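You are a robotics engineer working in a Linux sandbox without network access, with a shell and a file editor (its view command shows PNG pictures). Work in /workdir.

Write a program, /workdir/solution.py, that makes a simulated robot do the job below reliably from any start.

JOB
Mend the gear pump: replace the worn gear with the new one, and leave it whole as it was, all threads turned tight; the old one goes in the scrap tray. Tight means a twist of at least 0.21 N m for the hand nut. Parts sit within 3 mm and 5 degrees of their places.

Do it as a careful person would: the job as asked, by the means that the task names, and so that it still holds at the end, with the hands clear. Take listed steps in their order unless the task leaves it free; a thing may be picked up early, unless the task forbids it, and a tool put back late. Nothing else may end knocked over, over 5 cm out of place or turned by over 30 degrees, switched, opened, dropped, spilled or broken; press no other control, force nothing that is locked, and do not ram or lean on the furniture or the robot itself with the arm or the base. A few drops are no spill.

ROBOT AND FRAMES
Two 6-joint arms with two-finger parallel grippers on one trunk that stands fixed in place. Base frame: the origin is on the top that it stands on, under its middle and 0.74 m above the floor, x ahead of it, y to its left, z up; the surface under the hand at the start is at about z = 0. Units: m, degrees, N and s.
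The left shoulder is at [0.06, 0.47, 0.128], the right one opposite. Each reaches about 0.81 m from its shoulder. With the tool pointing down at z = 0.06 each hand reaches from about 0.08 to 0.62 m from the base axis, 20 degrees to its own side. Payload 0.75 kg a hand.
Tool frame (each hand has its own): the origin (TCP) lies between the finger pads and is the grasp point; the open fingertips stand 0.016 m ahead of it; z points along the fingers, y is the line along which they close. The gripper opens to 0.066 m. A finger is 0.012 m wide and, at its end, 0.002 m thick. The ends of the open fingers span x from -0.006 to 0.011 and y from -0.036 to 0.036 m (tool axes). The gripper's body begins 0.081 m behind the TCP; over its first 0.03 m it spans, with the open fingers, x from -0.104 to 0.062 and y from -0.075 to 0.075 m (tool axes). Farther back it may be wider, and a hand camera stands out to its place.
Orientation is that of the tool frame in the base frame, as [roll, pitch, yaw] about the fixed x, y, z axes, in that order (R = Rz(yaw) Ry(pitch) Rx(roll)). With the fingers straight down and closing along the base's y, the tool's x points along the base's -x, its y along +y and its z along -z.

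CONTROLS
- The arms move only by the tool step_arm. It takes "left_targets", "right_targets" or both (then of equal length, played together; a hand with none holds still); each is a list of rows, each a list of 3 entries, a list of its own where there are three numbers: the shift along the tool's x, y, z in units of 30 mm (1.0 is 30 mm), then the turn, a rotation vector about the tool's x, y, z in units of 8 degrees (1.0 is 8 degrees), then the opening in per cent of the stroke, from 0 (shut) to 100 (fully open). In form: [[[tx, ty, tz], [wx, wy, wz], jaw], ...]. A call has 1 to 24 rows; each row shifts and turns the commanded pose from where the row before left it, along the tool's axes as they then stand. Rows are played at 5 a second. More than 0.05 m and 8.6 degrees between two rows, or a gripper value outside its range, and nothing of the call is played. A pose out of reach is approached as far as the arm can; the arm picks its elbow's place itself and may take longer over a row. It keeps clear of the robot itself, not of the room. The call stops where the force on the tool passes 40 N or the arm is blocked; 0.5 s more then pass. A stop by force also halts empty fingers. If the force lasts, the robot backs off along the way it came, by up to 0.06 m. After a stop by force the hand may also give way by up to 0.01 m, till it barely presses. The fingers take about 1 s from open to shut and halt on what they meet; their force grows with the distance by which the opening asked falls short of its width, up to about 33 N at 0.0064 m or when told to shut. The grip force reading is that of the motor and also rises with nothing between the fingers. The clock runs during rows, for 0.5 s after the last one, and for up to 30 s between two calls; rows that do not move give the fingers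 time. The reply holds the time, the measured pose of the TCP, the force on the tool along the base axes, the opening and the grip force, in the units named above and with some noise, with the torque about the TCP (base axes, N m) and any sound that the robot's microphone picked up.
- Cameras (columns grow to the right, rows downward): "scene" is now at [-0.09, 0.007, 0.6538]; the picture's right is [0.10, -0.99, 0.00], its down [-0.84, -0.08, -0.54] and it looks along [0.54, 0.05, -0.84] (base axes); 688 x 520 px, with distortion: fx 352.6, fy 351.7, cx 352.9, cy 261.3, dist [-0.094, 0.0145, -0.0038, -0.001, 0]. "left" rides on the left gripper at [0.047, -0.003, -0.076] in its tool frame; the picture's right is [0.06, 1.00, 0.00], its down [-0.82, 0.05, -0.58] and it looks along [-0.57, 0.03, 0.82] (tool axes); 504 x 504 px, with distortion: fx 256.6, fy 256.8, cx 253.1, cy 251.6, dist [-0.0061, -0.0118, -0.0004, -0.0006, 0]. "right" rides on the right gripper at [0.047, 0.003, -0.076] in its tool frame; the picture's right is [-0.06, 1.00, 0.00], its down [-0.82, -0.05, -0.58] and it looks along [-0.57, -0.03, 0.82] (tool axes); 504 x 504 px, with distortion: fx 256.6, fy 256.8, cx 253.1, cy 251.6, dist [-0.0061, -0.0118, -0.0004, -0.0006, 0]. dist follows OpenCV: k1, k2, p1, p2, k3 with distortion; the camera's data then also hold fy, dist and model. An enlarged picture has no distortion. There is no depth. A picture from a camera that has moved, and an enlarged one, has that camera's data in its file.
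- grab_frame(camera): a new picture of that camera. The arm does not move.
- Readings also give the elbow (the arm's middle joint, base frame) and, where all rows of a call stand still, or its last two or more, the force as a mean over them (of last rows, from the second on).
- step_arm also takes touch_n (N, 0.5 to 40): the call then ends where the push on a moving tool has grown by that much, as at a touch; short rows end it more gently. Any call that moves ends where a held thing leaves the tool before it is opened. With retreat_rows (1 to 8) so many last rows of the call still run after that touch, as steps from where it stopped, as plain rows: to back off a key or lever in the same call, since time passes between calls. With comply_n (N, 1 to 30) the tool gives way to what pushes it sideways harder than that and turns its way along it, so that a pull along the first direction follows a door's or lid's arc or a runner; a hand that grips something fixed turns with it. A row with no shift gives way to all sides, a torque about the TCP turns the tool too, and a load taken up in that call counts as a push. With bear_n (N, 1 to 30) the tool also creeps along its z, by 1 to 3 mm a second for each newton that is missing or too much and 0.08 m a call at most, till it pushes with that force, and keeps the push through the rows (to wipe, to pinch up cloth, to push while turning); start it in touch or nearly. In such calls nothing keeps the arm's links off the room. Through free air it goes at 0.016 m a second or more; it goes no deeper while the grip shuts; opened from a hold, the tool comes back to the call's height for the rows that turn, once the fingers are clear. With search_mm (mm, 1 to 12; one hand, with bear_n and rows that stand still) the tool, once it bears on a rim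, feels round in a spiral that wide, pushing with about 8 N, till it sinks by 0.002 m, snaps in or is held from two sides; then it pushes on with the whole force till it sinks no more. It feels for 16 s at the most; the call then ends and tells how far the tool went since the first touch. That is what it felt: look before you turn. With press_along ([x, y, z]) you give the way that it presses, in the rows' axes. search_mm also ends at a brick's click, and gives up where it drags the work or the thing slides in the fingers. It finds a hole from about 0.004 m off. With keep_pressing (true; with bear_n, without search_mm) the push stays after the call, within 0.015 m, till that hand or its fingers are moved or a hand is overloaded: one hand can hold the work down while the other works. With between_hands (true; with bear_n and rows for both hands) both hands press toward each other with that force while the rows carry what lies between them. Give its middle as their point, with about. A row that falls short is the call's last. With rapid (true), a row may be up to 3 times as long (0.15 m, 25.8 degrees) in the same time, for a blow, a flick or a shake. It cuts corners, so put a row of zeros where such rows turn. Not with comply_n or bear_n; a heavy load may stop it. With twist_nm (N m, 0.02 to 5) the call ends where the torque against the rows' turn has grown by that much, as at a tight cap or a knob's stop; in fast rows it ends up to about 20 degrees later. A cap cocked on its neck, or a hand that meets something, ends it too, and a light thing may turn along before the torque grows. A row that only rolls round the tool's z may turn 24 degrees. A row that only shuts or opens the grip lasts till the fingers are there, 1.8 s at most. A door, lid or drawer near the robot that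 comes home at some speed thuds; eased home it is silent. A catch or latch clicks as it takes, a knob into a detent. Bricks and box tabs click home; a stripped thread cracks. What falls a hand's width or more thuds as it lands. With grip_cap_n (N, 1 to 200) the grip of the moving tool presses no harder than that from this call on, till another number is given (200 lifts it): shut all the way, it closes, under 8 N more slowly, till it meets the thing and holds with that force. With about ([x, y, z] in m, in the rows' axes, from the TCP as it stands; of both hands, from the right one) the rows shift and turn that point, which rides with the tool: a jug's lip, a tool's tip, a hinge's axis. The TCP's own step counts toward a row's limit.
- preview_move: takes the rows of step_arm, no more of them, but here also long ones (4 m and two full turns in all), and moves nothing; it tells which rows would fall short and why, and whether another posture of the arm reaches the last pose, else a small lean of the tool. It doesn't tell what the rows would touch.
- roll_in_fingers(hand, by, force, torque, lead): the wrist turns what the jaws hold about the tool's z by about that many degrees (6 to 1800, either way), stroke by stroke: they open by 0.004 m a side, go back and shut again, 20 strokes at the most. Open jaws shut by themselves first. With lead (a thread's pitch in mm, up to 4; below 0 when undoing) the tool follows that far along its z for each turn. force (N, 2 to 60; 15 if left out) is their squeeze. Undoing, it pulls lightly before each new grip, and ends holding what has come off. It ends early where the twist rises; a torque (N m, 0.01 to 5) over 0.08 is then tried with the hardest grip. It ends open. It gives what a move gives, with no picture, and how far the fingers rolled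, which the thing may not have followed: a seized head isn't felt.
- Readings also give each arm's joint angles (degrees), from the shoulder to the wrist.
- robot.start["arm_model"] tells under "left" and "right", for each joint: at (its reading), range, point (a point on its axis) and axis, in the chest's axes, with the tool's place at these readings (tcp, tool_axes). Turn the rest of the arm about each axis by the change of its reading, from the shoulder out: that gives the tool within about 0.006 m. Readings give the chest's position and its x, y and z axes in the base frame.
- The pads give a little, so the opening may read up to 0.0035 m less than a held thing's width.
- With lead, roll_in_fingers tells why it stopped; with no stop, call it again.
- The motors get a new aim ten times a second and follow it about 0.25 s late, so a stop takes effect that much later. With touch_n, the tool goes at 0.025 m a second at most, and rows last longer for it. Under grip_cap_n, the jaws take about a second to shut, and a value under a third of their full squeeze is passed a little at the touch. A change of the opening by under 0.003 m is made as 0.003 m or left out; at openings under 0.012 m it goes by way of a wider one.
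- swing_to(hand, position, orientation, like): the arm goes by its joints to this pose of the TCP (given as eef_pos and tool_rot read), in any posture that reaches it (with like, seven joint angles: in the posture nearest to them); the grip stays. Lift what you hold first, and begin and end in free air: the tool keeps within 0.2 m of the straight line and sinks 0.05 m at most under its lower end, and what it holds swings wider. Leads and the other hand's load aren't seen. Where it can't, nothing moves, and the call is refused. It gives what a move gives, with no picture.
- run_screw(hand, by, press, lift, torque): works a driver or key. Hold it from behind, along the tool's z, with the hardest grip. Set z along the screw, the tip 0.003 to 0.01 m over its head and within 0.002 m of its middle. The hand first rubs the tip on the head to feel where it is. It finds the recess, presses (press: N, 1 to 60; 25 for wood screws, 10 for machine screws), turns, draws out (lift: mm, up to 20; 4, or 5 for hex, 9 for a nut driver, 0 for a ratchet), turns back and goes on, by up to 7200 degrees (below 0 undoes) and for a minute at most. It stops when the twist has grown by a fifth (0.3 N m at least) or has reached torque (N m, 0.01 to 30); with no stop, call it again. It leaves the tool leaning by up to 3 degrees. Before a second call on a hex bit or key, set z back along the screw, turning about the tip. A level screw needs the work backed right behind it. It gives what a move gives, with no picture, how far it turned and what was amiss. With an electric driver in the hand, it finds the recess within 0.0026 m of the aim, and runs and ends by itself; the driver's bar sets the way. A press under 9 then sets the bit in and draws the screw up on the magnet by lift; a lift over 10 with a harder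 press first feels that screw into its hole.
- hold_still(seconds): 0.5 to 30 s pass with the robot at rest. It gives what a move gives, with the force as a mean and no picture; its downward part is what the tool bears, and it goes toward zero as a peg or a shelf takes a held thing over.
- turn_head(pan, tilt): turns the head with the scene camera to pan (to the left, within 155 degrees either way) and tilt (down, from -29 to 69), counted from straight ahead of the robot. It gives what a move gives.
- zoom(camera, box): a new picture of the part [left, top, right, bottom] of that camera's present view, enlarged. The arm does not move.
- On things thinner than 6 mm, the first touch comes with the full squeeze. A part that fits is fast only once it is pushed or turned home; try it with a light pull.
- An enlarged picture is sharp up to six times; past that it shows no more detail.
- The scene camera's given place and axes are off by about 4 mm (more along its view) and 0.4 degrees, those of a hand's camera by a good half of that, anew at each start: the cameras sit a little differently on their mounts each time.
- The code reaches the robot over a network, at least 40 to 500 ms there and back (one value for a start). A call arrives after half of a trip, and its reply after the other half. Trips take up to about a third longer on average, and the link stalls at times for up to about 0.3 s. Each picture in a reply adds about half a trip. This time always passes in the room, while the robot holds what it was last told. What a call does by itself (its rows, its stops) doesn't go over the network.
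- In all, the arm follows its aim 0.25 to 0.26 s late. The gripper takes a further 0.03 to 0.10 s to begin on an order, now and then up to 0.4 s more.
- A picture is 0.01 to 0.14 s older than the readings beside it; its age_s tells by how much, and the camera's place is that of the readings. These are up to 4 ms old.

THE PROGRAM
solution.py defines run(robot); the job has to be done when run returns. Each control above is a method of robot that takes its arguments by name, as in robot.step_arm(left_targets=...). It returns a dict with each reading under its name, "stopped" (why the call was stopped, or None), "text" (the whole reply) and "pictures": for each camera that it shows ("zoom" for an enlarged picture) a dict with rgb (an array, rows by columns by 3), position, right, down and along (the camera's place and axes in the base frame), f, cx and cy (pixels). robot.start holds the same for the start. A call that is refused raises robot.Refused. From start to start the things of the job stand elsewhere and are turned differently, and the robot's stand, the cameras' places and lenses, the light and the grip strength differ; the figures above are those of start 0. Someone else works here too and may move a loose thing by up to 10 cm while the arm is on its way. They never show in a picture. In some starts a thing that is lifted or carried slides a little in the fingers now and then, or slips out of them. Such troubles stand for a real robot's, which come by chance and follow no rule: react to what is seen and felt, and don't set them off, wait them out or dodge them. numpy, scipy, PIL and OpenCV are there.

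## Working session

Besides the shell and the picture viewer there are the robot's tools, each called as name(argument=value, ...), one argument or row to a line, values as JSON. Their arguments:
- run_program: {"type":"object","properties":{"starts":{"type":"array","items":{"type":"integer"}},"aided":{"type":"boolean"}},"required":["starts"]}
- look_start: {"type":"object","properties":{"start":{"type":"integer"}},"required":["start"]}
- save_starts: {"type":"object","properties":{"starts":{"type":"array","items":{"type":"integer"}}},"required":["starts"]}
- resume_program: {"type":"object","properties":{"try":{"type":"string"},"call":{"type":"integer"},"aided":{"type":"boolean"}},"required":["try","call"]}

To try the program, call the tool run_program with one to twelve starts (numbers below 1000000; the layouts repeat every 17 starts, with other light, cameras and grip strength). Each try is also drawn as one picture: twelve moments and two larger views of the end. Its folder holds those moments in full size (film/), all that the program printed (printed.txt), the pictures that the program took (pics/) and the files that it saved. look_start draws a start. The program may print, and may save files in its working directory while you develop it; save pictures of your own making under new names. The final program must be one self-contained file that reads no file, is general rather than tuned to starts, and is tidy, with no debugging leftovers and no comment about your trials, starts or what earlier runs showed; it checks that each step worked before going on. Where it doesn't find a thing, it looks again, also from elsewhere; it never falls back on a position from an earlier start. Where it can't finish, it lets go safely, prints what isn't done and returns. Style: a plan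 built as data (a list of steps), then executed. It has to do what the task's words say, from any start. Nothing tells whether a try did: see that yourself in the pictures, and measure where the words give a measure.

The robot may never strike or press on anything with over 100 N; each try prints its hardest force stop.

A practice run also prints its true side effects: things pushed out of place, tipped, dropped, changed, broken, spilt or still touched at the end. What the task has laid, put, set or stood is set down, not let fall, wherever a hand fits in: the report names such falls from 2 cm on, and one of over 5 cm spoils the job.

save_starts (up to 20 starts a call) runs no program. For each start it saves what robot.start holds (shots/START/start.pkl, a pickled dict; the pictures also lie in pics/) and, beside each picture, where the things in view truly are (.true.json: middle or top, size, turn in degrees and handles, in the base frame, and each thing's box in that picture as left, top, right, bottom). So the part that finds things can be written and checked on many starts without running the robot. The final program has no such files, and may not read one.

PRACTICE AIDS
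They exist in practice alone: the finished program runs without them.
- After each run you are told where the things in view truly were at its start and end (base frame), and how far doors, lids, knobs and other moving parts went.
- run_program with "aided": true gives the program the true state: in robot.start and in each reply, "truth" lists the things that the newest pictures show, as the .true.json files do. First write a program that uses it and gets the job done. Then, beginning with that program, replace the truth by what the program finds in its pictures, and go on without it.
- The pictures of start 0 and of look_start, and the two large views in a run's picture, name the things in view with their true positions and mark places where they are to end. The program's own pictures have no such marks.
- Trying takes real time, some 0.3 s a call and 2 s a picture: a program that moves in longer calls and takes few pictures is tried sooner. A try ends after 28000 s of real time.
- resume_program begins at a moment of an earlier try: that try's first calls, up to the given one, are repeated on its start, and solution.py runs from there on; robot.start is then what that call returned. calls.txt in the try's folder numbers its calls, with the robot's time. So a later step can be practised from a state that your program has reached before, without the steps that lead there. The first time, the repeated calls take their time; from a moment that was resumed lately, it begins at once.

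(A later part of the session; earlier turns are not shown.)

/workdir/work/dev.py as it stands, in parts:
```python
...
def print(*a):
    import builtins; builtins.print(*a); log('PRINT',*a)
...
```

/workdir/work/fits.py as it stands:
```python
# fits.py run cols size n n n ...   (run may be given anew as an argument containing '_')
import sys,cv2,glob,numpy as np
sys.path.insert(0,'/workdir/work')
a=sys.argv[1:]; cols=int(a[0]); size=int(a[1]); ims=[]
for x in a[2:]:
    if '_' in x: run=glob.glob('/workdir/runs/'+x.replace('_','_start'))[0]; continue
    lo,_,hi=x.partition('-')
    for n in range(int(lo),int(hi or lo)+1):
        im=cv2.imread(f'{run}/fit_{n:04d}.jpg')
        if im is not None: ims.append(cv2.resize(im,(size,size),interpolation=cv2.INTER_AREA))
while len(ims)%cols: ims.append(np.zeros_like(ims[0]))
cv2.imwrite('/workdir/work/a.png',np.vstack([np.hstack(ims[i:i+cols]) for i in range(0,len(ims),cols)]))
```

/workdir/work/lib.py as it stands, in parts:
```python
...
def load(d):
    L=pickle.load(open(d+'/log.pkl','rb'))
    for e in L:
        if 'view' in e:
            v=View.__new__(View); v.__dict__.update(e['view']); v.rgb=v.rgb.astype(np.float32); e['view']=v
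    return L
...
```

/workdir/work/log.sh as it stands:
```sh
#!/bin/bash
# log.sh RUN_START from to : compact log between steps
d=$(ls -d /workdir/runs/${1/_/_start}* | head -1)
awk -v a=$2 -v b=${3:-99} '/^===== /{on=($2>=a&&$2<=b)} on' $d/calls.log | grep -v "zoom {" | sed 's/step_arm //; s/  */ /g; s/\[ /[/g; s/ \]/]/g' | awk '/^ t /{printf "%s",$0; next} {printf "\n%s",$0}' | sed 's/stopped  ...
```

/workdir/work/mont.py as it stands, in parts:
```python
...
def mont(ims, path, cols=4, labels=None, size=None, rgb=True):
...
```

```bash
cd /workdir; echo ---- 11; work/log.sh 019_11 2 2 | cut -c1-200 | head -30; echo ---- 13; work/log.sh 019_13 12 14 | grep -v "TRUE\|recognise\| fit \| > " | cut -c1-215 | awk '{n=$1+0} n>=325 && n<=341 || n>=410 || /STOP|PRINT|=====/' | head -70
```

```text
---- 11

===== 2 take off the right nut
 > take
 > locate
 > travel
47 rows 12 d [-149.16 46.09 -91.48] w [-1.95 0.1 12.37] jaw 35.4 t 97.1 (253) F [-6.4 10.7 -5.3] M [-0.31 -0.14 -0.04] open 35.0 grip 0.1 q5 -54.2 tip [-42.97 2.3 136.58] yaw -15.1 tilt [-0.34 -0.15]
 fit 11 PUMP sup 0.45 n 51 [1.03 2.02 0.35] yaw -0.0 tilt [-0.17 -0.14] off [1.03 2.02 0.35 0.14 -0.17 -0.04]
 fit 12 NUT sup 0.72 n 63 [-45.25 -2.66 75.03] yaw -0.1 tilt [1.48 -4.31] off [0.75 -2.66 0.03 4.31 1.49 -0.16]
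 recognise right nut False
 TRUE hand nut [114. 14. 9.] yaw -258.0 tilt 0 [0.0, 0.017]
 TRUE hand nut [-46. -0. 84.] yaw -180.0 tilt 0 [0.075, 0.092]
 fit 13 NUT sup 0.65 n 57 [-45.46 -2.17 73.95] yaw 0.9 tilt [1.44 -5.52] off [0.54 -2.17 -1.05 5.53 1.4 0.85]
 recognise right nut False
 TRUE hand nut [114. 14. 9.] yaw -258.0 tilt 0 [0.0, 0.017]
 TRUE hand nut [-46. -0. 84.] yaw -180.0 tilt 0 [0.075, 0.092]
 > inspect
 > travel
52 rows 13 d [59.89 -148.44 76.3] w [2.36 -2.24 46.48] jaw 35.4 t 101.3 (262) F [0.6 -1.5 6.5] M [0.07 0.27 0.05] open 35.0 grip 0.1 q5 -126.3 tip [112.34 10.14 74.49] yaw -60.2 tilt [-0.28 -0.84]
 fit 14 NUT sup 0.99 n 94 [111.33 16.49 -0.15] yaw 1.2 tilt [0.36 -0.54] off [-1.61 3.94 -0.15 0.55 0.36 1.18]
 recognise right nut True
 TRUE hand nut [114. 14. 9.] yaw -258.0 tilt 0 [0.0, 0.017]
 TRUE hand nut [-46. -0. 84.] yaw -180.0 tilt 0 [0.075, 0.092]
PRINT step 2 take off the right nut ok call 53 t 101.3 real 262
LEADS [-0.2 -1.5 -0.8 -0.09 0.05 -0.3 0.28 0.11 0.05 0.22 0.31 0.4]
54 hold_still {'seconds': 0.5} t 102.8 (264) F [0.2 -1.2 8.5] M [0.13 0.27 0.04] open 35.0 grip 0.0 q5 -126.3 tip [112.66 10.24 73.03] yaw -60.1 tilt [-0.31 -0.76]
PRINT checkpoint 3 at call 54

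---- 13
===== 12 screw on the left nut
325 rows 5 d [-1.88 1.14 -0.62] w [0.32 0.53 2.47] jaw 0.0 t 506.4 (1416) F [-0.2 -4.1 0.3] M [0.41 -0.11 0.04] open 28.1 grip 33.1 q5 161.4 tip [46.15 0.88 86.87] yaw -164.0 tilt [0.12 0.04]
326 {'twist_nm': 0.15} rows 22 d [0. 0. 0.] w [0. 0. 326.4] jaw 0.0 t 511.6 (1437) F [1.4 -0.6 0.] M [0.07 0.24 0.09] open 28.1 grip 33.1 q5 -164.4 tip [46.18 0.44 85.42] yaw -129.6 tilt [-0.06 0.26]
327 rows 17 d [0.38 0.38 -1.09] w [-0.05 0.18 -330.1] jaw 35.4 t 516.0 (1448) F [0.4 -0.5 -3.4] M [-0.04 -0.06 -0.03] open 35.0 grip 0.3 q5 164.8 tip [45.94 0.99 85.98] yaw -160.8 tilt [0.09 -0.23]
328 rows 5 d [-0.18 0.33 2.09] w [0.05 -0.07 3.] jaw 0.0 t 517.9 (1454) F [-1.8 0.9 2.6] M [0.34 0.07 0.04] open 28.1 grip 32.8 q5 162.5 tip [45.84 0.9 86.08] yaw -163.1 tilt [0.09 -0.2]
329 {'twist_nm': 0.15} rows 22 d [0. 0. 0.] w [0. 0. 327.5] jaw 0.0 t 523.0 (1479) F [2.9 -2. -0.7] M [0.02 0.39 0.09] open 28.1 grip 33.1 q5 -164.6 tip [45.77 -0.02 85.03] yaw -130.0 tilt [-0.09 0.05]
330 rows 17 d [0.32 -0.21 -1.77] w [-0.08 0.03 -330.3] jaw 35.4 t 527.2 (1488) F [0.6 0.2 -4.4] M [-0.24 -0.13 0.02] open 35.0 grip 0.0 q5 163.9 tip [46.66 1.26 85.79] yaw -161.5 tilt [0.14 -0.09]
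331 rows 5 d [-0.9 0.25 1.96] w [-0.05 -0.18 3.5] jaw 0.0 t 529.2 (1494) F [-1.1 -0.6 3.] M [0.32 0.09 0.09] open 28.1 grip 33.4 q5 161.4 tip [46.56 1.17 85.78] yaw -164.0 tilt [0.15 -0.05]
332 {'twist_nm': 0.15} rows 22 d [0. 0. 0.] w [0. 0. 326.4] jaw 0.0 t 533.2 (1516) F [0.1 4.5 -0.7] M [0.1 0.18 -0.56] open 28.4 grip 33.0 q5 -62.5 tip [46.26 -0.13 84.68] yaw -27.7 tilt [-0.12 0.07]
 STOP row 17 (left hand): the torque grew by the amount asked
333 swing_to {'hand': 'left', 'position': [0.21122219396716307, 0.2622742555657302, 0.10862038004491373], 'like': [53.5, -14.8, 0.0, 130.7, 0.7, 63.5, -62.5], 'orientation': [178.70113235250804, 1.332742189429024, 6
334 rows 1 d [0. 0. 0.] w [0. 0. 2.5] jaw 0.0 t 535.1 (1536) F [-4. 5.7 -3.1] M [-0.34 -0.1 0.38] open 28.1 grip 33.1 q5 -63.5 tip [46.6 -0.2 84.79] yaw -28.7 tilt [0.01 0.13]
335 rows 1 d [0. 0. 0.] w [0. 0. 2.5] jaw 0.0 t 536.0 (1544) F [-4.2 5.7 -4.3] M [-0.29 -0.33 0.33] open 28.1 grip 32.5 q5 -65.8 tip [46.8 -0.4 84.88] yaw -31.0 tilt [0.02 0.16]
336 rows 1 d [0. 0. 0.] w [0. 0. 2.5] jaw 0.0 t 536.9 (1552) F [-1.7 3.8 0.4] M [-0.04 0.1 0.54] open 28.1 grip 33.0 q5 -67.6 tip [46.71 -0.29 84.88] yaw -32.8 tilt [0.03 0.19]
337 rows 1 d [0. 0. 0.] w [0. 0. 1.] jaw 0.0 t 537.8 (1561) F [-2.4 3.3 -0.3] M [-0.08 0.07 0.57] open 28.1 grip 33.4 q5 -68.8 tip [46.58 -0.17 84.97] yaw -33.9 tilt [-0.05 0.26]
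338 rows 2 d [0. 0. 0.] w [0. 0. 0.] jaw 35.4 t 539.5 (1572) F [-2.7 2.1 -1.5] M [-0.21 -0.17 0.04] open 35.0 grip 0.1 q5 -68.9 tip [46.62 -0.17 84.98] yaw -34.0 tilt [0.04 0.21]
339 rows 4 d [-0.62 1.7 -46.77] w [-0.9 -0.36 -2.19] jaw 35.4 t 541.0 (1574) F [-0.2 -2. -8.6] M [-0.23 -0.28 -0.04] open 35.0 grip 0.0 q5 -68.6 tip [46.16 -1.43 126.72] yaw -33.9 tilt [-0.14 -0.15]
PRINT step 12 screw on the left nut ok call 341 t 541.0 real 1577
PRINT checkpoint 13 at call 342
===== 13 screw on the right nut
PRINT screw on the right nut: a part is no longer where it was
PRINT screw on the right nut: a part is no longer where it was
410 rows 5 d [0.21 -0.15 2.86] w [-0.12 -0.32 3.5] jaw 0.0 t 639.5 (1802) F [4.6 -5.7 6.1] M [0.35 0.39 0.11] open 28.2 grip 33.1 q5 162.1 tip [-46.57 -0.82 86.5] yaw -173.0 tilt [0.05 -0.22]
411 {'twist_nm': 0.15} rows 22 d [0. 0. 0.] w [0. 0. 327.1] jaw 0.0 t 644.6 (1819) F [3.7 -4. -0.4] M [0.18 0.17 -0.01] open 28.2 grip 33.7 q5 -165.0 tip [-46.31 -1.33 85.5] yaw -140.1 tilt [0.06 -0.07]
412 rows 17 d [-0.29 0.04 -1.71] w [-0.05 0.34 -330.5] jaw 35.4 t 648.9 (1830) F [1.4 -4.3 -1.9] M [0. -0.05 -0.02] open 35.2 grip 0.1 q5 163.9 tip [-46.52 -0.93 85.99] yaw -171.2 tilt [-0.15 -0.29]
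413 rows 5 d [0.49 -0.94 2.1] w [0.07 -0.02 3.6] jaw 0.0 t 650.8 (1837) F [2.1 -3.5 4.5] M [0.39 0.13 0.06] open 28.2 grip 32.9 q5 161.9 tip [-46.52 -1.05 85.9] yaw -173.3 tilt [-0.13 -0.35]
414 {'twist_nm': 0.15} rows 22 d [0. 0. 0.] w [0. 0. 326.9] jaw 0.0 t 655.9 (1863) F [0.6 -2.4 -0.4] M [0.27 0.14 0.01] open 28.1 grip 32.8 q5 -165.0 tip [-46.42 -1.08 84.61] yaw -140.2 tilt [-0.02 -0.14]
415 rows 17 d [-0.9 0.57 -1.81] w [-0.07 -0.02 -330.4] jaw 35.4 t 660.2 (1875) F [-1.5 3.1 -6.4] M [-0.33 -0.18 0.] open 35.0 grip 0.2 q5 164.0 tip [-46.11 0.09 85.1] yaw -171.2 tilt [-0.06 -0.26]
416 rows 5 d [-0.13 -0.04 2.71] w [0.07 -0.12 3.5] jaw 0.0 t 662.1 (1883) F [2.7 -3.1 6.5] M [0.44 0.27 0.1] open 28.1 grip 33.6 q5 162.2 tip [-45.9 -0.86 85.31] yaw -173.1 tilt [-0.02 -0.43]
417 {'twist_nm': 0.15} rows 22 d [0. 0. 0.] w [0. 0. 327.2] jaw 0.0 t 665.8 (1907) F [2.1 2.8 3.] M [0.12 0.15 -0.66] open 28.6 grip 32.5 q5 -39.9 tip [-45.68 -0.36 84.95] yaw -15.1 tilt [0.06 -0.27]
 STOP row 16 (left hand): the torque grew by the amount asked
418 swing_to {'hand': 'left', 'position': [0.2091606305264631, 0.17045449807135835, 0.10980698991384813], 'like': [63.3, -0.6, 0.0, 115.5, 0.3, 64.2, -39.9], 'orientation': [178.87124541083014, 2.024743078848358, 76
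419 rows 1 d [0. 0. 0.] w [0. 0. 2.5] jaw 0.0 t 667.6 (1923) F [1.7 -2.1 0.3] M [0.29 0.24 0.3] open 28.2 grip 33.3 q5 -41.0 tip [-45.69 -0.4 84.95] yaw -16.3 tilt [0.03 -0.35]
420 rows 1 d [0. 0. 0.] w [0. 0. 2.5] jaw 0.0 t 668.5 (1930) F [1.1 -2.5 0.2] M [0.36 0.11 0.33] open 28.1 grip 32.9 q5 -43.1 tip [-45.7 -0.3 84.95] yaw -18.4 tilt [0.03 -0.31]
421 rows 1 d [0. 0. 0.] w [0. 0. 2.5] jaw 0.0 t 669.4 (1937) F [0.7 -2.1 -0.3] M [0.38 0.09 0.45] open 28.1 grip 32.8 q5 -45.3 tip [-45.81 -0.2 84.95] yaw -20.6 tilt [0.03 -0.27]
422 rows 1 d [0. 0. 0.] w [0. 0. 1.] jaw 0.0 t 670.3 (1945) F [0.6 -2.2 0.5] M [0.4 0.11 0.54] open 28.1 grip 33.2 q5 -46.1 tip [-45.82 -0.22 84.96] yaw -21.4 tilt [-0.01 -0.35]
423 rows 2 d [0. 0. 0.] w [0. 0. 0.] jaw 35.4 t 671.5 (1952) F [2.3 -2.2 0.4] M [0.28 0.21 0.05] open 35.0 grip 0.1 q5 -47.8 tip [-45.95 -0.21 85.04] yaw -23.2 tilt [-0.11 -0.29]
424 rows 4 d [-2.76 2.26 -47.96] w [-0.88 -0.93 -0.3] jaw 35.4 t 673.0 (1954) F [0.2 -0.1 -8.] M [-0.28 -0.28 -0.07] open 35.0 grip 0.0 q5 -48.2 tip [-47.68 -0.8 125.53] yaw -23.3 tilt [-0.47 -0.4]
PRINT step 13 screw on the right nut ok call 426 t 673.0 real 1957
427 hold_still {'seconds': 0.5} t 675.0 (1958) F [-0.1 -2. -7.1] M [-0.32 -0.25 -0.04] open 35.0 grip 0.1 q5 -48.2 tip [-48.37 -1.09 126.98] yaw -23.3 tilt [-0.54 -0.35]
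PRINT checkpoint 14 at call 427
===== 14 go over the left nut again
428 rows 8 d [89.33 -29.58 -2.08] w [0.89 1.21 -8.54] jaw 35.4 t 677.3 (1961) F [6.4 -10.3 1.2] M [-0.22 -0.21 -0.03] open 35.0 grip 0.0 q5 -49.2 tip [43.15 -0.95 131.39] yaw -15.1 tilt [-0.23 -0.33]
431 rows 3 d [1.73 -1.14 34.42] w [0.86 0.69 -0.31] jaw 35.4 t 679.5 (1966) F [0. -1.6 6.5] M [0.28 0.23 0.03] open 35.0 grip 0.0 q5 -49.0 tip [45.83 0.02 104.96] yaw -14.7 tilt [-0.15 -0.26]
434 rows 4 d [0.35 0.14 20.77] w [0.06 0.07 0.08] jaw 35.4 t 681.9 (1970) F [0.4 -1.1 7.2] M [0.29 0.22 -0.05] open 35.0 grip 0.0 q5 -49.0 tip [45.99 -0.01 83.93] yaw -14.7 tilt [-0.15 -0.24]
435 rows 12 d [-1.98 1.35 -8.73] w [-0.81 -0.69 -213.77] jaw 35.4 t 685.1 (1974) F [-0.4 -0.1 -2.8] M [0.19 0.01 -0.03] open 35.0 grip 0.1 q5 164.1 tip [46.63 1.62 85.67] yaw -161.2 tilt [0.07 0.1]
436 rows 1 d [2.68 -2.68 2.23] w [-0.25 -0.4 0.34] jaw 35.4 t 686.0 (1976) F [-7.8 7.3 -1.4] M [0.27 0.17 0.] open 35.0 grip 0.0 q5 164.2 tip [45.55 -0.41 86.06] yaw -160.9 tilt [-0.02 0.06]
437 rows 5 d [-1.98 1.46 -0.51] w [0.01 0.36 2.32] jaw 0.0 t 687.9 (1991) F [1.9 -4.7 6.1] M [0.42 0.31 0.47] open 28.6 grip 32.5 q5 163.8 tip [44.91 0.36 86.15] yaw -161.1 tilt [-0.14 0.34]
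438 rows 1 d [0. 0. 0.] w [0. 0. 1.] jaw 0.0 t 688.8 (2001) F [1.6 -4. 5.6] M [0.45 0.42 0.44] open 28.6 grip 33.2 q5 162.9 tip [44.79 0.31 86.05] yaw -162.1 tilt [-0.18 0.23]
439 rows 2 d [0. 0. 0.] w [0. 0. 0.] jaw 35.4 t 691.0 (2017) F [-2.1 2.3 -2.2] M [-0.27 -0.23 0.] open 35.5 grip 0.1 q5 162.8 tip [44.6 0.12 86.15] yaw -162.1 tilt [-0.18 0.23]
440 rows 4 d [3.01 0.87 -48.22] w [0.09 1.14 -2.24] jaw 35.4 t 692.5 (2021) F [0.5 -0.9 -8.4] M [-0.25 -0.27 -0.04] open 35.5 grip 0.1 q5 162.8 tip [44.13 -0.08 127.37] yaw -162.1 tilt [-0.79 -0.17]
PRINT step 14 go over the left nut again ok call 442 t 692.5 real 2023
443 hold_still {'seconds': 0.5} t 694.5 (2025) F [0. -2. -8.2] M [-0.23 -0.26 -0.03] open 35.5 grip 0.0 q5 162.8 tip [43.98 -1.4 128.69] yaw -162.0 tilt [-0.65 -0.3]
PRINT checkpoint 15 at call 443
```

```bash
cd /workdir && echo ---- 13; work/log.sh 019_13 13 13 | cut -c1-200 | grep -B12 -A3 "no longer" | head -70; echo ---- 14; work/log.sh 019_14 1 1 | cut -c1-200 | grep -B14 -A8 "not where"; echo ---- 15;  work/log.sh 019_15 2 2 | cut -c1-200 | grep -v TRUE | tail -32;  work/log.sh 019_15 8 8 | cut -c1-200 | head -24; grep "TRUE new gear" runs/019_start15/calls.log | uniq -c
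```

```text
---- 13
 TRUE hand nut [-46. -0. 91.] yaw -196.0 tilt 0 [0.083, 0.1]
 > reach_round
374 rows 2 d [3.83 -3.34 29.29] w [1.59 2.23 14.71] jaw 35.4 t 577.1 (1666) F [0.3 -1.4 6.8] M [0.36 0.09 -0.04] open 35.0 grip 0.1 q5 -39.4 tip [-45.4 -0.75 111.28] yaw -14.3 tilt [0.12 0.01]
 fit 125 PUMP sup 0.98 n 47 [-0.15 0.06 -0.07] yaw -0.0 tilt [0.01 -0.02] off [-0.15 0.06 -0.07 0.02 0.01 -0.01]
 fit 126 NUT sup 0.72 n 68 [-45.02 -0.14 84.47] yaw -0.7 tilt [0.98 -0.53] off [0.98 -0.14 0.66 0.52 0.99 -0.69]
 recognise right nut False
 TRUE hand nut [46. -0. 84.] yaw -257.0 tilt 0 [0.075, 0.092]
 TRUE hand nut [-46. -0. 91.] yaw -196.0 tilt 0 [0.083, 0.1]
 fit 127 NUT sup 0.69 n 66 [-45.05 -0.16 84.5] yaw -0.7 tilt [1.01 -0.47] off [0.95 -0.16 0.5 0.46 1.02 -0.72]
 recognise right nut False
 TRUE hand nut [46. -0. 84.] yaw -257.0 tilt 0 [0.075, 0.092]
 TRUE hand nut [-46. -0. 91.] yaw -196.0 tilt 0 [0.083, 0.1]
PRINT screw on the right nut: a part is no longer where it was
 > recover
 > let_go
378 rows 3 d [-1.61 1.7 -6.54] w [-0.86 -0.9 -0.16] jaw 41.0 t 580.0 (1673) F [1.3 -2.2 0.5] M [0.32 0.27 0.] open 41.0 grip 0.2 q5 -39.5 tip [-44.91 -0.68 110.37] yaw -14.4 tilt [0.22 -0.01]
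--
 TRUE hand nut [-46. -0. 91.] yaw -196.0 tilt 0 [0.083, 0.1]
 > reach_round
383 rows 2 d [2.46 -1.33 36.41] w [0.79 0.95 0.11] jaw 35.4 t 584.6 (1682) F [0.8 -1.3 5.9] M [0.34 0.22 0.02] open 35.0 grip 0.1 q5 -39.8 tip [-44.69 0.05 113.28] yaw -14.7 tilt [0.02 0.02]
 fit 130 PUMP sup 0.98 n 47 [-0.01 -0.06 -0.07] yaw 0.0 tilt [-0.01 0.] off [-0.01 -0.06 -0.07 -0. -0.01 0.01]
 fit 131 NUT sup 0.71 n 67 [-45.04 -0.16 84.36] yaw -0.6 tilt [1.08 -0.46] off [0.96 -0.16 0.48 0.46 1.08 -0.64]
 recognise right nut False
 TRUE hand nut [46. -0. 84.] yaw -257.0 tilt 0 [0.075, 0.092]
 TRUE hand nut [-46. -0. 91.] yaw -196.0 tilt 0 [0.083, 0.1]
 fit 132 NUT sup 0.72 n 68 [-45.05 -0.07 84.38] yaw -0.6 tilt [1.02 -0.45] off [0.95 -0.07 0.38 0.44 1.02 -0.56]
 recognise right nut False
 TRUE hand nut [46. -0. 84.] yaw -257.0 tilt 0 [0.075, 0.092]
 TRUE hand nut [-46. -0. 91.] yaw -196.0 tilt 0 [0.083, 0.1]
PRINT screw on the right nut: a part is no longer where it was
 > recover
 > let_go
387 rows 3 d [-1.55 1. -7.95] w [-0.85 -1. -0.01] jaw 41.0 t 587.3 (1689) F [1.4 -3.2 -1.2] M [0.1 0.17 0.02] open 41.0 grip 0.1 q5 -39.8 tip [-44.35 0. 112.37] yaw -14.7 tilt [0.11 -0.01]
---- 14
31 rows 17 d [0.62 0.23 0.09] w [-0.01 -0.35 330.] jaw 35.4 t 77.1 (204) F [-3.9 2.3 -2.2] M [-0.23 -0.21 0.04] open 35.0 grip 0.0 q5 -164.0 tip [45.84 -0.01 92.4] yaw -113.2 tilt [-0.35 0.06]
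 > turn_nut
32 rows 18 d [-0.26 -0.64 -1.68] w [-0.07 0.31 -329.99] jaw 0.0 t 82.1 (219) F [2.2 -3.2 1.4] M [0.26 0.26 -0.04] open 28.1 grip 33.3 q5 164.3 tip [46.36 0.07 93.33] yaw -145.1 tilt [-0.22 -0.16]
33 rows 4 d [2. -0.02 -11.07] w [0.12 0.94 0.82] jaw 0.0 t 83.6 (225) F [0.9 -3.2 -10.9] M [-0.21 -0.42 0.01] open 28.1 grip 33.4 q5 163.9 tip [46.3 0.69 97.46] yaw -145.1 tilt [-0.49 0.02]
34 rows 5 d [0.11 0.21 -19.1] w [-0.29 0.16 0.] jaw 0.0 t 85.4 (230) F [-0.1 -1. -11.4] M [-0.27 -0.33 0.02] open 28.1 grip 33.2 q5 163.9 tip [46.43 0.35 116.57] yaw -145.1 tilt [-0.39 0.06]
 > check_grip
 fit 9 NUT sup 0.72 n 56 [46.33 0.03 106.73] yaw -144.9 tilt [0.18 -0.19] off [-0.08 0.4 0.49 0.01 -0.03 0.22]
 recognise left nut False
 TRUE hand nut [46. -0. 114.] yaw -43.0 tilt 0 [0.106, 0.123]
 TRUE hand nut [-46. -0. 84.] yaw -180.0 tilt 0 [0.075, 0.092]
 fit 10 NUT sup 0.69 n 52 [45.9 -0.45 107.36] yaw -144.9 tilt [0.61 0.39] off [0.55 0.55 1.12 0.24 -0.72 0.2]
 recognise left nut False
 TRUE hand nut [46. -0. 115.] yaw -43.0 tilt 0 [0.106, 0.123]
 TRUE hand nut [-46. -0. 84.] yaw -180.0 tilt 0 [0.075, 0.092]
PRINT take off the left nut: the held part is not where it should be
 > recover
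 > take
37 rows 2 d [-1.25 0.47 4.94] w [-0.09 -0.77 0.06] jaw 0.0 t 87.9 (237) F [1.9 -0.1 -2.2] M [-0.02 0.12 0.01] open 28.1 grip 33.0 q5 163.9 tip [46.23 -0.07 117.36] yaw -145.0 tilt [-0.46 -0.]
 > check_grip
 fit 11 NUT sup 0.76 n 59 [46.29 -0.16 107.36] yaw -144.8 tilt [0.26 -0.12] off [-0.35 0.31 0.33 0.02 -0.04 0.19]
 recognise left nut True
 TRUE hand nut [46. -0. 115.] yaw -43.0 tilt 0 [0.107, 0.124]
 TRUE hand nut [-46. -0. 84.] yaw -180.0 tilt 0 [0.075, 0.092]
---- 15
76 rows 4 d [2.14 0.51 -11.9] w [0.02 1.1 0.79] jaw 0.0 t 166.0 (444) F [-2.5 1.9 -22.3] M [-0.38 -0.37 0.07] open 28.2 grip 33.2 q5 164.1 tip [-46.5 0.94 90.45] yaw -155.9 tilt [0.29 0.32]
77 rows 1 d [-3.13 -0.65 12.94] w [-0.38 -1.1 -0.28] jaw 0.0 t 166.8 (447) F [5.1 -5.5 4.6] M [0.41 0.25 -0.13] open 28.2 grip 33.5 q5 164.0 tip [-46.52 0.96 90.36] yaw -156.1 tilt [0.29 0.33]
 > regrip
78 rows 17 d [0.4 -0.41 -3.56] w [0.43 0.34 329.35] jaw 35.4 t 171.1 (456) F [5.2 -3.1 -1.7] M [0.01 -0.05 -0.04] open 35.2 grip 0.0 q5 -164.1 tip [-45.35 0.63 92.77] yaw -124.3 tilt [0.22 0.05]
 > turn_nut
79 rows 18 d [-0.04 0.36 1.34] w [0.3 -0.32 -329.86] jaw 0.0 t 175.6 (470) F [-0.5 1. -0.4] M [0.23 0.28 0.] open 28.3 grip 32.8 q5 164.3 tip [-46.61 0.9 91.57] yaw -155.9 tilt [0.32 0.23]
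80 rows 4 d [2.34 1.11 -12.27] w [0.05 1.09 0.88] jaw 0.0 t 177.0 (473) F [-1. 1.6 -10.5] M [-0.39 -0.26 0.06] open 28.3 grip 33.2 q5 164.6 tip [-47.42 0.23 95.57] yaw -155.8 tilt [0.63 0.23]
81 rows 5 d [0.44 1.58 -19.14] w [0.07 -0.21 0.08] jaw 0.0 t 178.7 (477) F [-0.7 1.1 -10.4] M [-0.39 -0.23 0.04] open 28.3 grip 33.2 q5 164.9 tip [-48.08 1.13 114.03] yaw -155.8 tilt [0.58 0.14]
 > check_grip
 fit 15 NUT sup 0.75 n 59 [-47.45 1.61 107.31] yaw -155.8 tilt [-0.29 0.07] off [-0.57 -1.28 1.85 -0.01 0.03 -0.07]
 recognise right nut True
 > free_spot
 > lay_down
 > travel
84 rows 22 d [156.52 6.07 85.23] w [-1.55 -2.47 202.63] jaw 0.0 t 184.8 (494) F [1.7 -1.7 7.1] M [0.18 0.32 -0.02] open 28.3 grip 33.0 q5 -64.7 tip [104. 6.56 38.61] yaw 0.5 tilt [-0.73 -1.08]
 > check_grip
 fit 16 NUT sup 0.93 n 71 [103.81 6.59 32.1] yaw 0.4 tilt [0.38 1.07] off [0.55 0.16 0.25 0.02 0.06 0.03]
 recognise right nut True
86 rows 4 d [2.7 -2.29 19.45] w [1.05 0.5 -0.37] jaw 0.0 t 186.7 (501) F [0.5 -2. 7.5] M [0.23 0.38 -0.09] open 28.3 grip 33.4 q5 -65.1 tip [105.62 10.56 18.69] yaw 0.5 tilt [-0.41 0.11]
87 {'touch_n': 8} rows 12 d [2.23 1.76 24.92] w [-0.15 0.26 -0.33] jaw 0.0 t 189.1 (508) F [1.7 0.7 0.1] M [-0.23 -0.4 0.03] open 28.2 grip 33.1 q5 -65.2 tip [104.14 7.93 7.03] yaw 0.6 tilt [-0.74 -0.
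 STOP row 9 (left hand): the force on the tool changed by as much as was asked
88 swing_to {'hand': 'left', 'position': [0.2538961461648521, 0.3759337758588998, 0.027336062394722714], 'like': [22.9, -11.0, 0.0, 145.8, 4.5, 46.2, -65.2], 'orientation': [-178.61632648211113, 3.058
 > let_go
89 rows 3 d [0.01 -0.2 0.18] w [0.05 0.03 0.1] jaw 43.4 t 191.4 (515) F [-2.2 0.3 -3.2] M [0.06 0.05 -0.01] open 43.2 grip 0.0 q5 -65.5 tip [103.85 7.58 7.2] yaw 0.4 tilt [-0.82 -0.14]
90 rows 4 d [-4.98 1.69 -44.81] w [-0.8 -0.84 0.54] jaw 43.4 t 192.8 (518) F [-0.7 0.7 -10.2] M [-0.19 -0.35 0.03] open 43.2 grip 0.1 q5 -65.2 tip [103.58 5.97 46.85] yaw 0.7 tilt [-1.04 -0.8]
 fit 17 NUT sup 0.96 n 91 [103.54 8.22 0.11] yaw -0.5 tilt [0.38 0.39] off [-0.54 0.34 -1.28 -0.16 0.1 -0.97]
 recognise right nut True
PRINT step 2 take off the right nut ok call 91 t 192.8 real 519
LEADS [-0.36 -1.47 -0.97 -0.1 -0.25 -0.27 0.18 0.15 0.08 0.17 0.47 0.06]
92 hold_still {'seconds': 0.5} t 194.4 (522) F [2.1 0.5 -10.1] M [-0.21 -0.38 0.05] open 43.2 grip 0.1 q5 -65.1 tip [103.49 5.92 48.32] yaw 0.7 tilt [-1.13 -0.92]
PRINT checkpoint 3 at call 92


===== 8 put in the new gear
 > take
 > locate
 > inspect
 > travel
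189 rows 19 d [261.15 201.19 48.5] w [2.11 -2.58 -75.73] jaw 26.0 t 311.2 (829) F [-1.4 -1.6 7.6] M [0.17 0.38 0.] open 25.6 grip 0.0 q5 -3.8 tip [131.25 65.65 96.29] yaw 60.3 tilt [-0.52 -1.2]
 fit 52 GEAR sup 0.29 n 58 [139.26 75.77 -2.26] yaw 17.4 tilt [-1.62 -1.16] off [7.6 4.13 -2.26 0.69 -1.87 3.96]
 recognise new gear False
 TRUE new gear [137. 73. 18.] yaw -2.0 tilt 90 [-0.006, 0.042]
 > inspect
 > travel
191 rows 12 d [-116.45 -20. 6.91] w [3.21 0.19 74.66] jaw 26.0 t 314.8 (838) F [1.7 -0.1 7.] M [0.39 0.13 0.01] open 25.6 grip 0.0 q5 -42.1 tip [17.64 106.51 98.91] yaw -14.2 tilt [-1.16 -0.39]
 fit 53 GEAR sup 0.15 n 32 [33.22 115.16 -1.4] yaw -18.3 tilt [0.97 -0.13] off [8.93 10.2 -1.4 -0.18 0.97 -0.35]
 recognise new gear False
 TRUE new gear [137. 73. 18.] yaw -2.0 tilt 90 [-0.006, 0.042]
 > travel
193 rows 9 d [-9.93 106.83 -116.8] w [-0.59 -1.04 -13.64] jaw 26.0 t 317.7 (843) F [-9. 6.8 -8.8] M [-0.22 -0.29 0.02] open 25.6 grip 0.1 q5 -45.8 tip [1.8 2.04 207.07] yaw 0.2 tilt [-0.65 -0.53]
194 grab_frame {'camera': 'left'}
 > travel
196 rows 9 d [98.69 72.42 -9.91] w [-1.43 -0.93 0.03] jaw 26.0 t 320.6 (850) F [-11.4 2.7 -7.6] M [-0.01 0.09 0.04] open 25.6 grip 0.1 q5 -70.9 tip [101.87 -63.11 206.52] yaw 0.1 tilt [-0.21 -0.28]
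197 grab_frame {'camera': 'left'}
 > travel
199 rows 11 d [-196.83 -1. 13.77] w [1.55 1.03 0.16] jaw 26.0 t 324.0 (857) F [-10.8 11.9 -9.1] M [-0.3 -0.31 -0.01] open 25.6 grip 0.1 q5 -43.0 tip [-96.33 -70.56 206.22] yaw 0.3 tilt [-0.37 -0.41]
      9         TRUE new gear [137.  73.  18.] yaw -2.0 tilt 90 [-0.006, 0.042]
```

```bash
cd /workdir && python3 work/fits.py 4 400 019_11 11 12 14 019_13 125 126 019_14 9 019_15 15 17 52 16 019_14 46 47
```

```text
(no output)
```

View /workdir/work/a.png

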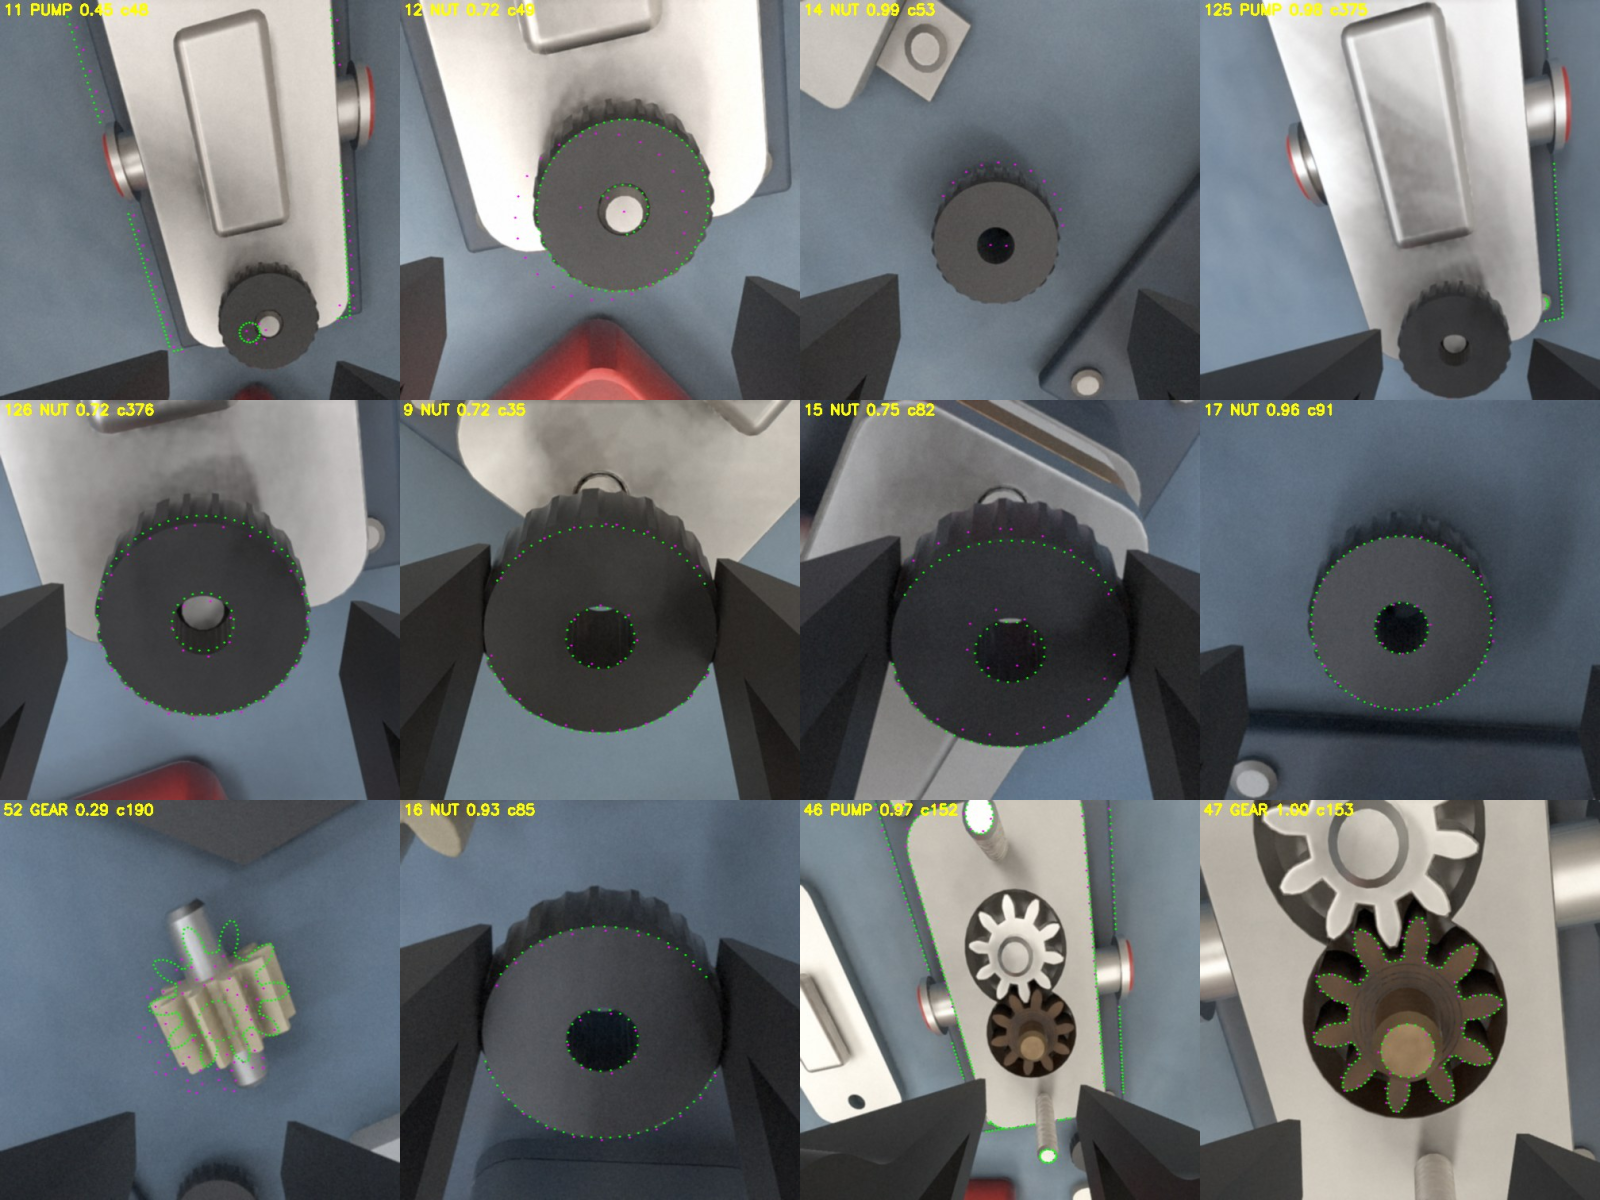

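```bash
cd /workdir && cat work/mont.py; ls runs/019_start15/film runs/019_start15/pics | head -60 | tr '\n' ' '; python3 - <<'EOF'
import glob,json
for p in sorted(glob.glob('/workdir/runs/019_start15/pics/*.json'))[:45]:
    j=json.load(open(p)); print(p.split('/')[-1], j['position'] if 'position' in j else '', end=' | ')
EOF
```

```text
import cv2, numpy as np
def mont(ims, path, cols=4, labels=None, size=None, rgb=True):
    out=[]
    for i,im in enumerate(ims):
        im=np.ascontiguousarray(im[...,::-1] if rgb else im)
        if size: im=cv2.resize(im,size,interpolation=cv2.INTER_AREA if size[0]<im.shape[1] else cv2.INTER_CUBIC)
        if labels is not None: cv2.putText(im,str(labels[i]),(5,im.shape[0]-8),0,0.55,(0,255,255),1,cv2.LINE_AA)
        out.append(im)
    while len(out)%cols: out.append(np.zeros_like(out[0]))
    cv2.imwrite(path,np.vstack([np.hstack(out[i:i+cols]) for i in range(0,len(out),cols)]))
runs/019_start15/film: 00_0s.png 01_13s.png 02_49s.png 03_75s.png 04_97s.png 05_120s.png 06_159s.png 07_197s.png 08_237s.png 09_279s.png 10_350s.png 11_401s.png  runs/019_start15/pics: 000_left.json 000_left.png 000_right.json 000_right.png 000_scene.json 000_scene.png 003_scene.json 003_scene.png 004_zoom.json 004_zoom.png 006_zoom.json 006_zoom.png 007_left.json 007_left.png 011_zoom.json 011_zoom.png 012_zoom.json 012_zoom.png 014_zoom.json 014_zoom.png 015_zoom.json 015_zoom.png 042_zoom.json 042_zoom.png 043_zoom.json 043_zoom.png 046_zoom.json 046_zoom.png 053_zoom.json 053_zoom.png 057_zoom.json 057_zoom.png 058_zoom.json 058_zoom.png 060_zoom.json 060_zoom.png 061_zoom.json 061_zoom.png 102_zoom.json 102_zoom.png 103_zoom.json 103_zoom.png 106_zoom.json 106_zoom.png 112_zoom.json 000_left.json [0.2962, 0.3651, 0.4001] | 000_right.json [0.253, -0.4678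, 0.4013] | 000_scene.json [-0.091, 0.0272, 0.6582] | 003_scene.json [-0.1018, 0.0383, 0.6529] | 004_zoom.json [-0.1018, 0.0383, 0.6529] | 006_zoom.json [0.208, 0.2704, 0.2409] | 007_left.json [0.208, 0.2704, 0.2407] | 011_zoom.json [0.2676, 0.3657, 0.2238] | 012_zoom.json [0.2675, 0.3657, 0.2237] | 014_zoom.json [0.2694, 0.3681, 0.1945] | 015_zoom.json [0.2694, 0.3681, 0.1944] | 042_zoom.json [0.2927, 0.2901, 0.209] | 043_zoom.json [-0.1018, 0.0383, 0.6529] | 046_zoom.json [0.0588, 0.3112, 0.1338] | 053_zoom.json [0.0607, 0.3115, 0.1446] | 057_zoom.json [0.2675, 0.2778, 0.224] | 058_zoom.json [0.2675, 0.2778, 0.224] | 060_zoom.json [0.2684, 0.2782, 0.192] | 061_zoom.json [0.2684, 0.2782, 0.1919] | 102_zoom.json [0.2872, 0.1878, 0.2045] | 103_zoom.json [-0.1018, 0.0383, 0.6529] | 106_zoom.json [0.2464, 0.4277, 0.1277] | 112_zoom.json [0.247, 0.4277, 0.137] | 116_zoom.json [0.2588, 0.3183, 0.2148] | 117_zoom.json [0.2588, 0.3183, 0.2148] | 119_zoom.json [0.2579, 0.3205, 0.1728] | 120_zoom.json [0.2579, 0.3205, 0.1726] | 125_zoom.json [0.2587, 0.3184, 0.1998] | 126_zoom.json [-0.1018, 0.0383, 0.6529] | 129_zoom.json [0.1466, 0.3117, 0.1244] | 135_zoom.json [0.1454, 0.3126, 0.1465] | 139_zoom.json [0.2577, 0.321, 0.2014] | 140_zoom.json [0.2577, 0.321, 0.2013] | 142_zoom.json [0.2575, 0.321, 0.165] | 143_zoom.json [0.2575, 0.321, 0.1648] | 149_zoom.json [0.258, 0.3193, 0.2003] | 150_zoom.json [-0.1018, 0.0383, 0.6529] | 153_zoom.json [0.2192, 0.1614, 0.1195] | 159_zoom.json [0.2186, 0.1612, 0.1317] | 162_zoom.json [0.2576, 0.3192, 0.1924] | 163_zoom.json [0.2575, 0.3194, 0.1922] | 166_zoom.json [0.2556, 0.3208, 0.1571] | 167_zoom.json [0.2557, 0.3207, 0.1568] | 172_zoom.json [0.2562, 0.3223, 0.1996] | 173_zoom.json [-0.1018, 0.0383, 0.6529] | 
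```

View /workdir/runs/019_start15/film.png

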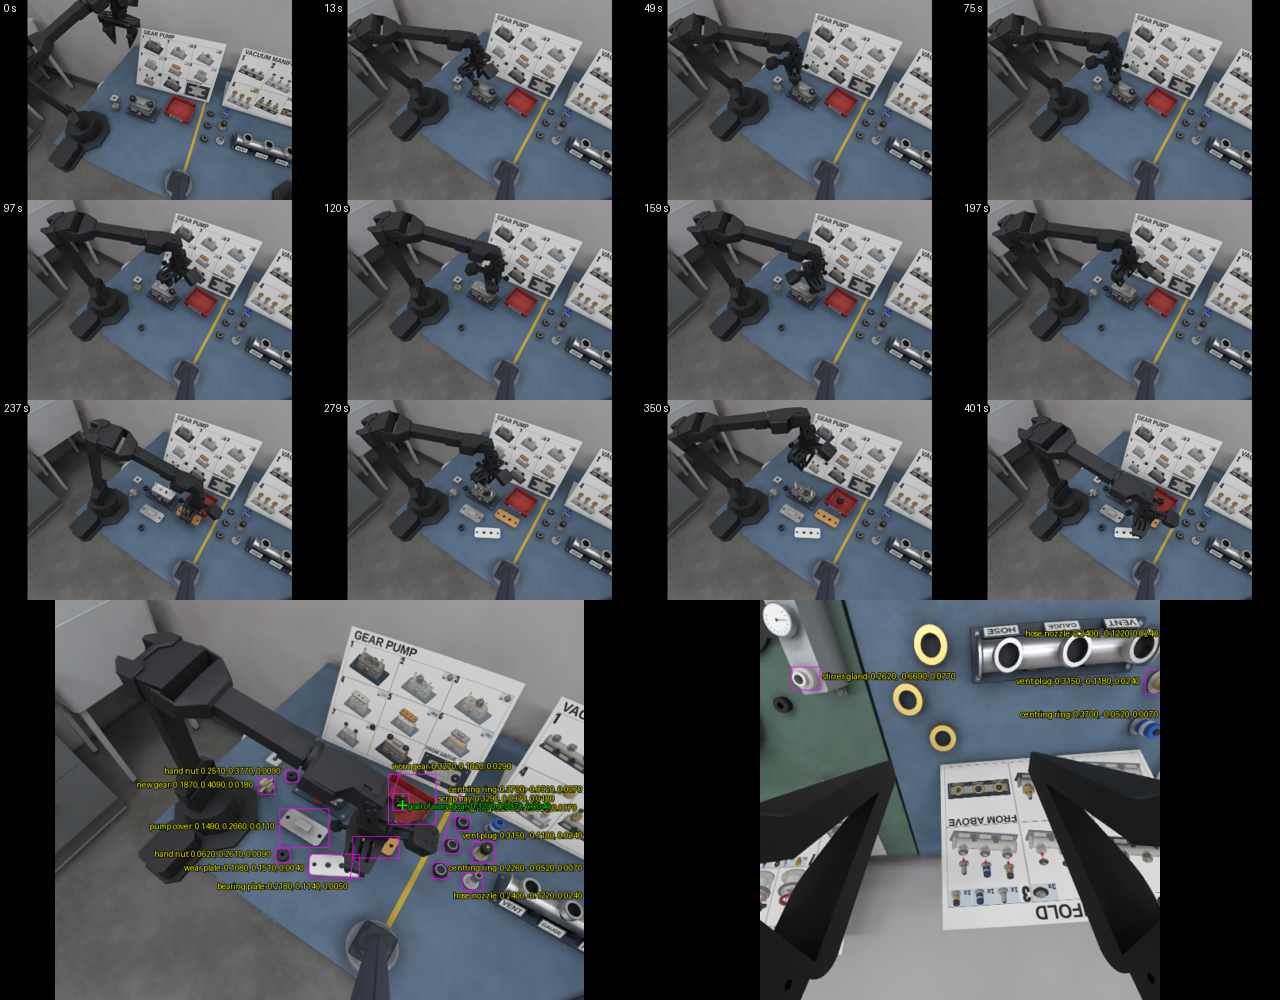

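```bash
cd /workdir && python3 - <<'EOF'
import cv2,sys
sys.path.insert(0,'work')
from mont import mont
d='runs/019_start15/'
ims=[cv2.imread(d+'pics/%s_zoom.png'%n) for n in('043','103','126')]+[cv2.imread(d+'film/%s.png'%n)[0:300,100:500] for n in ('00_0s',)]
print([i.shape for i in ims])
mont(ims,'work/a.png',2,['043','103','126','film0'],(780,585),rgb=False)
EOF
```

```text
[(516, 688, 3), (516, 688, 3), (516, 688, 3), (300, 400, 3)]
```

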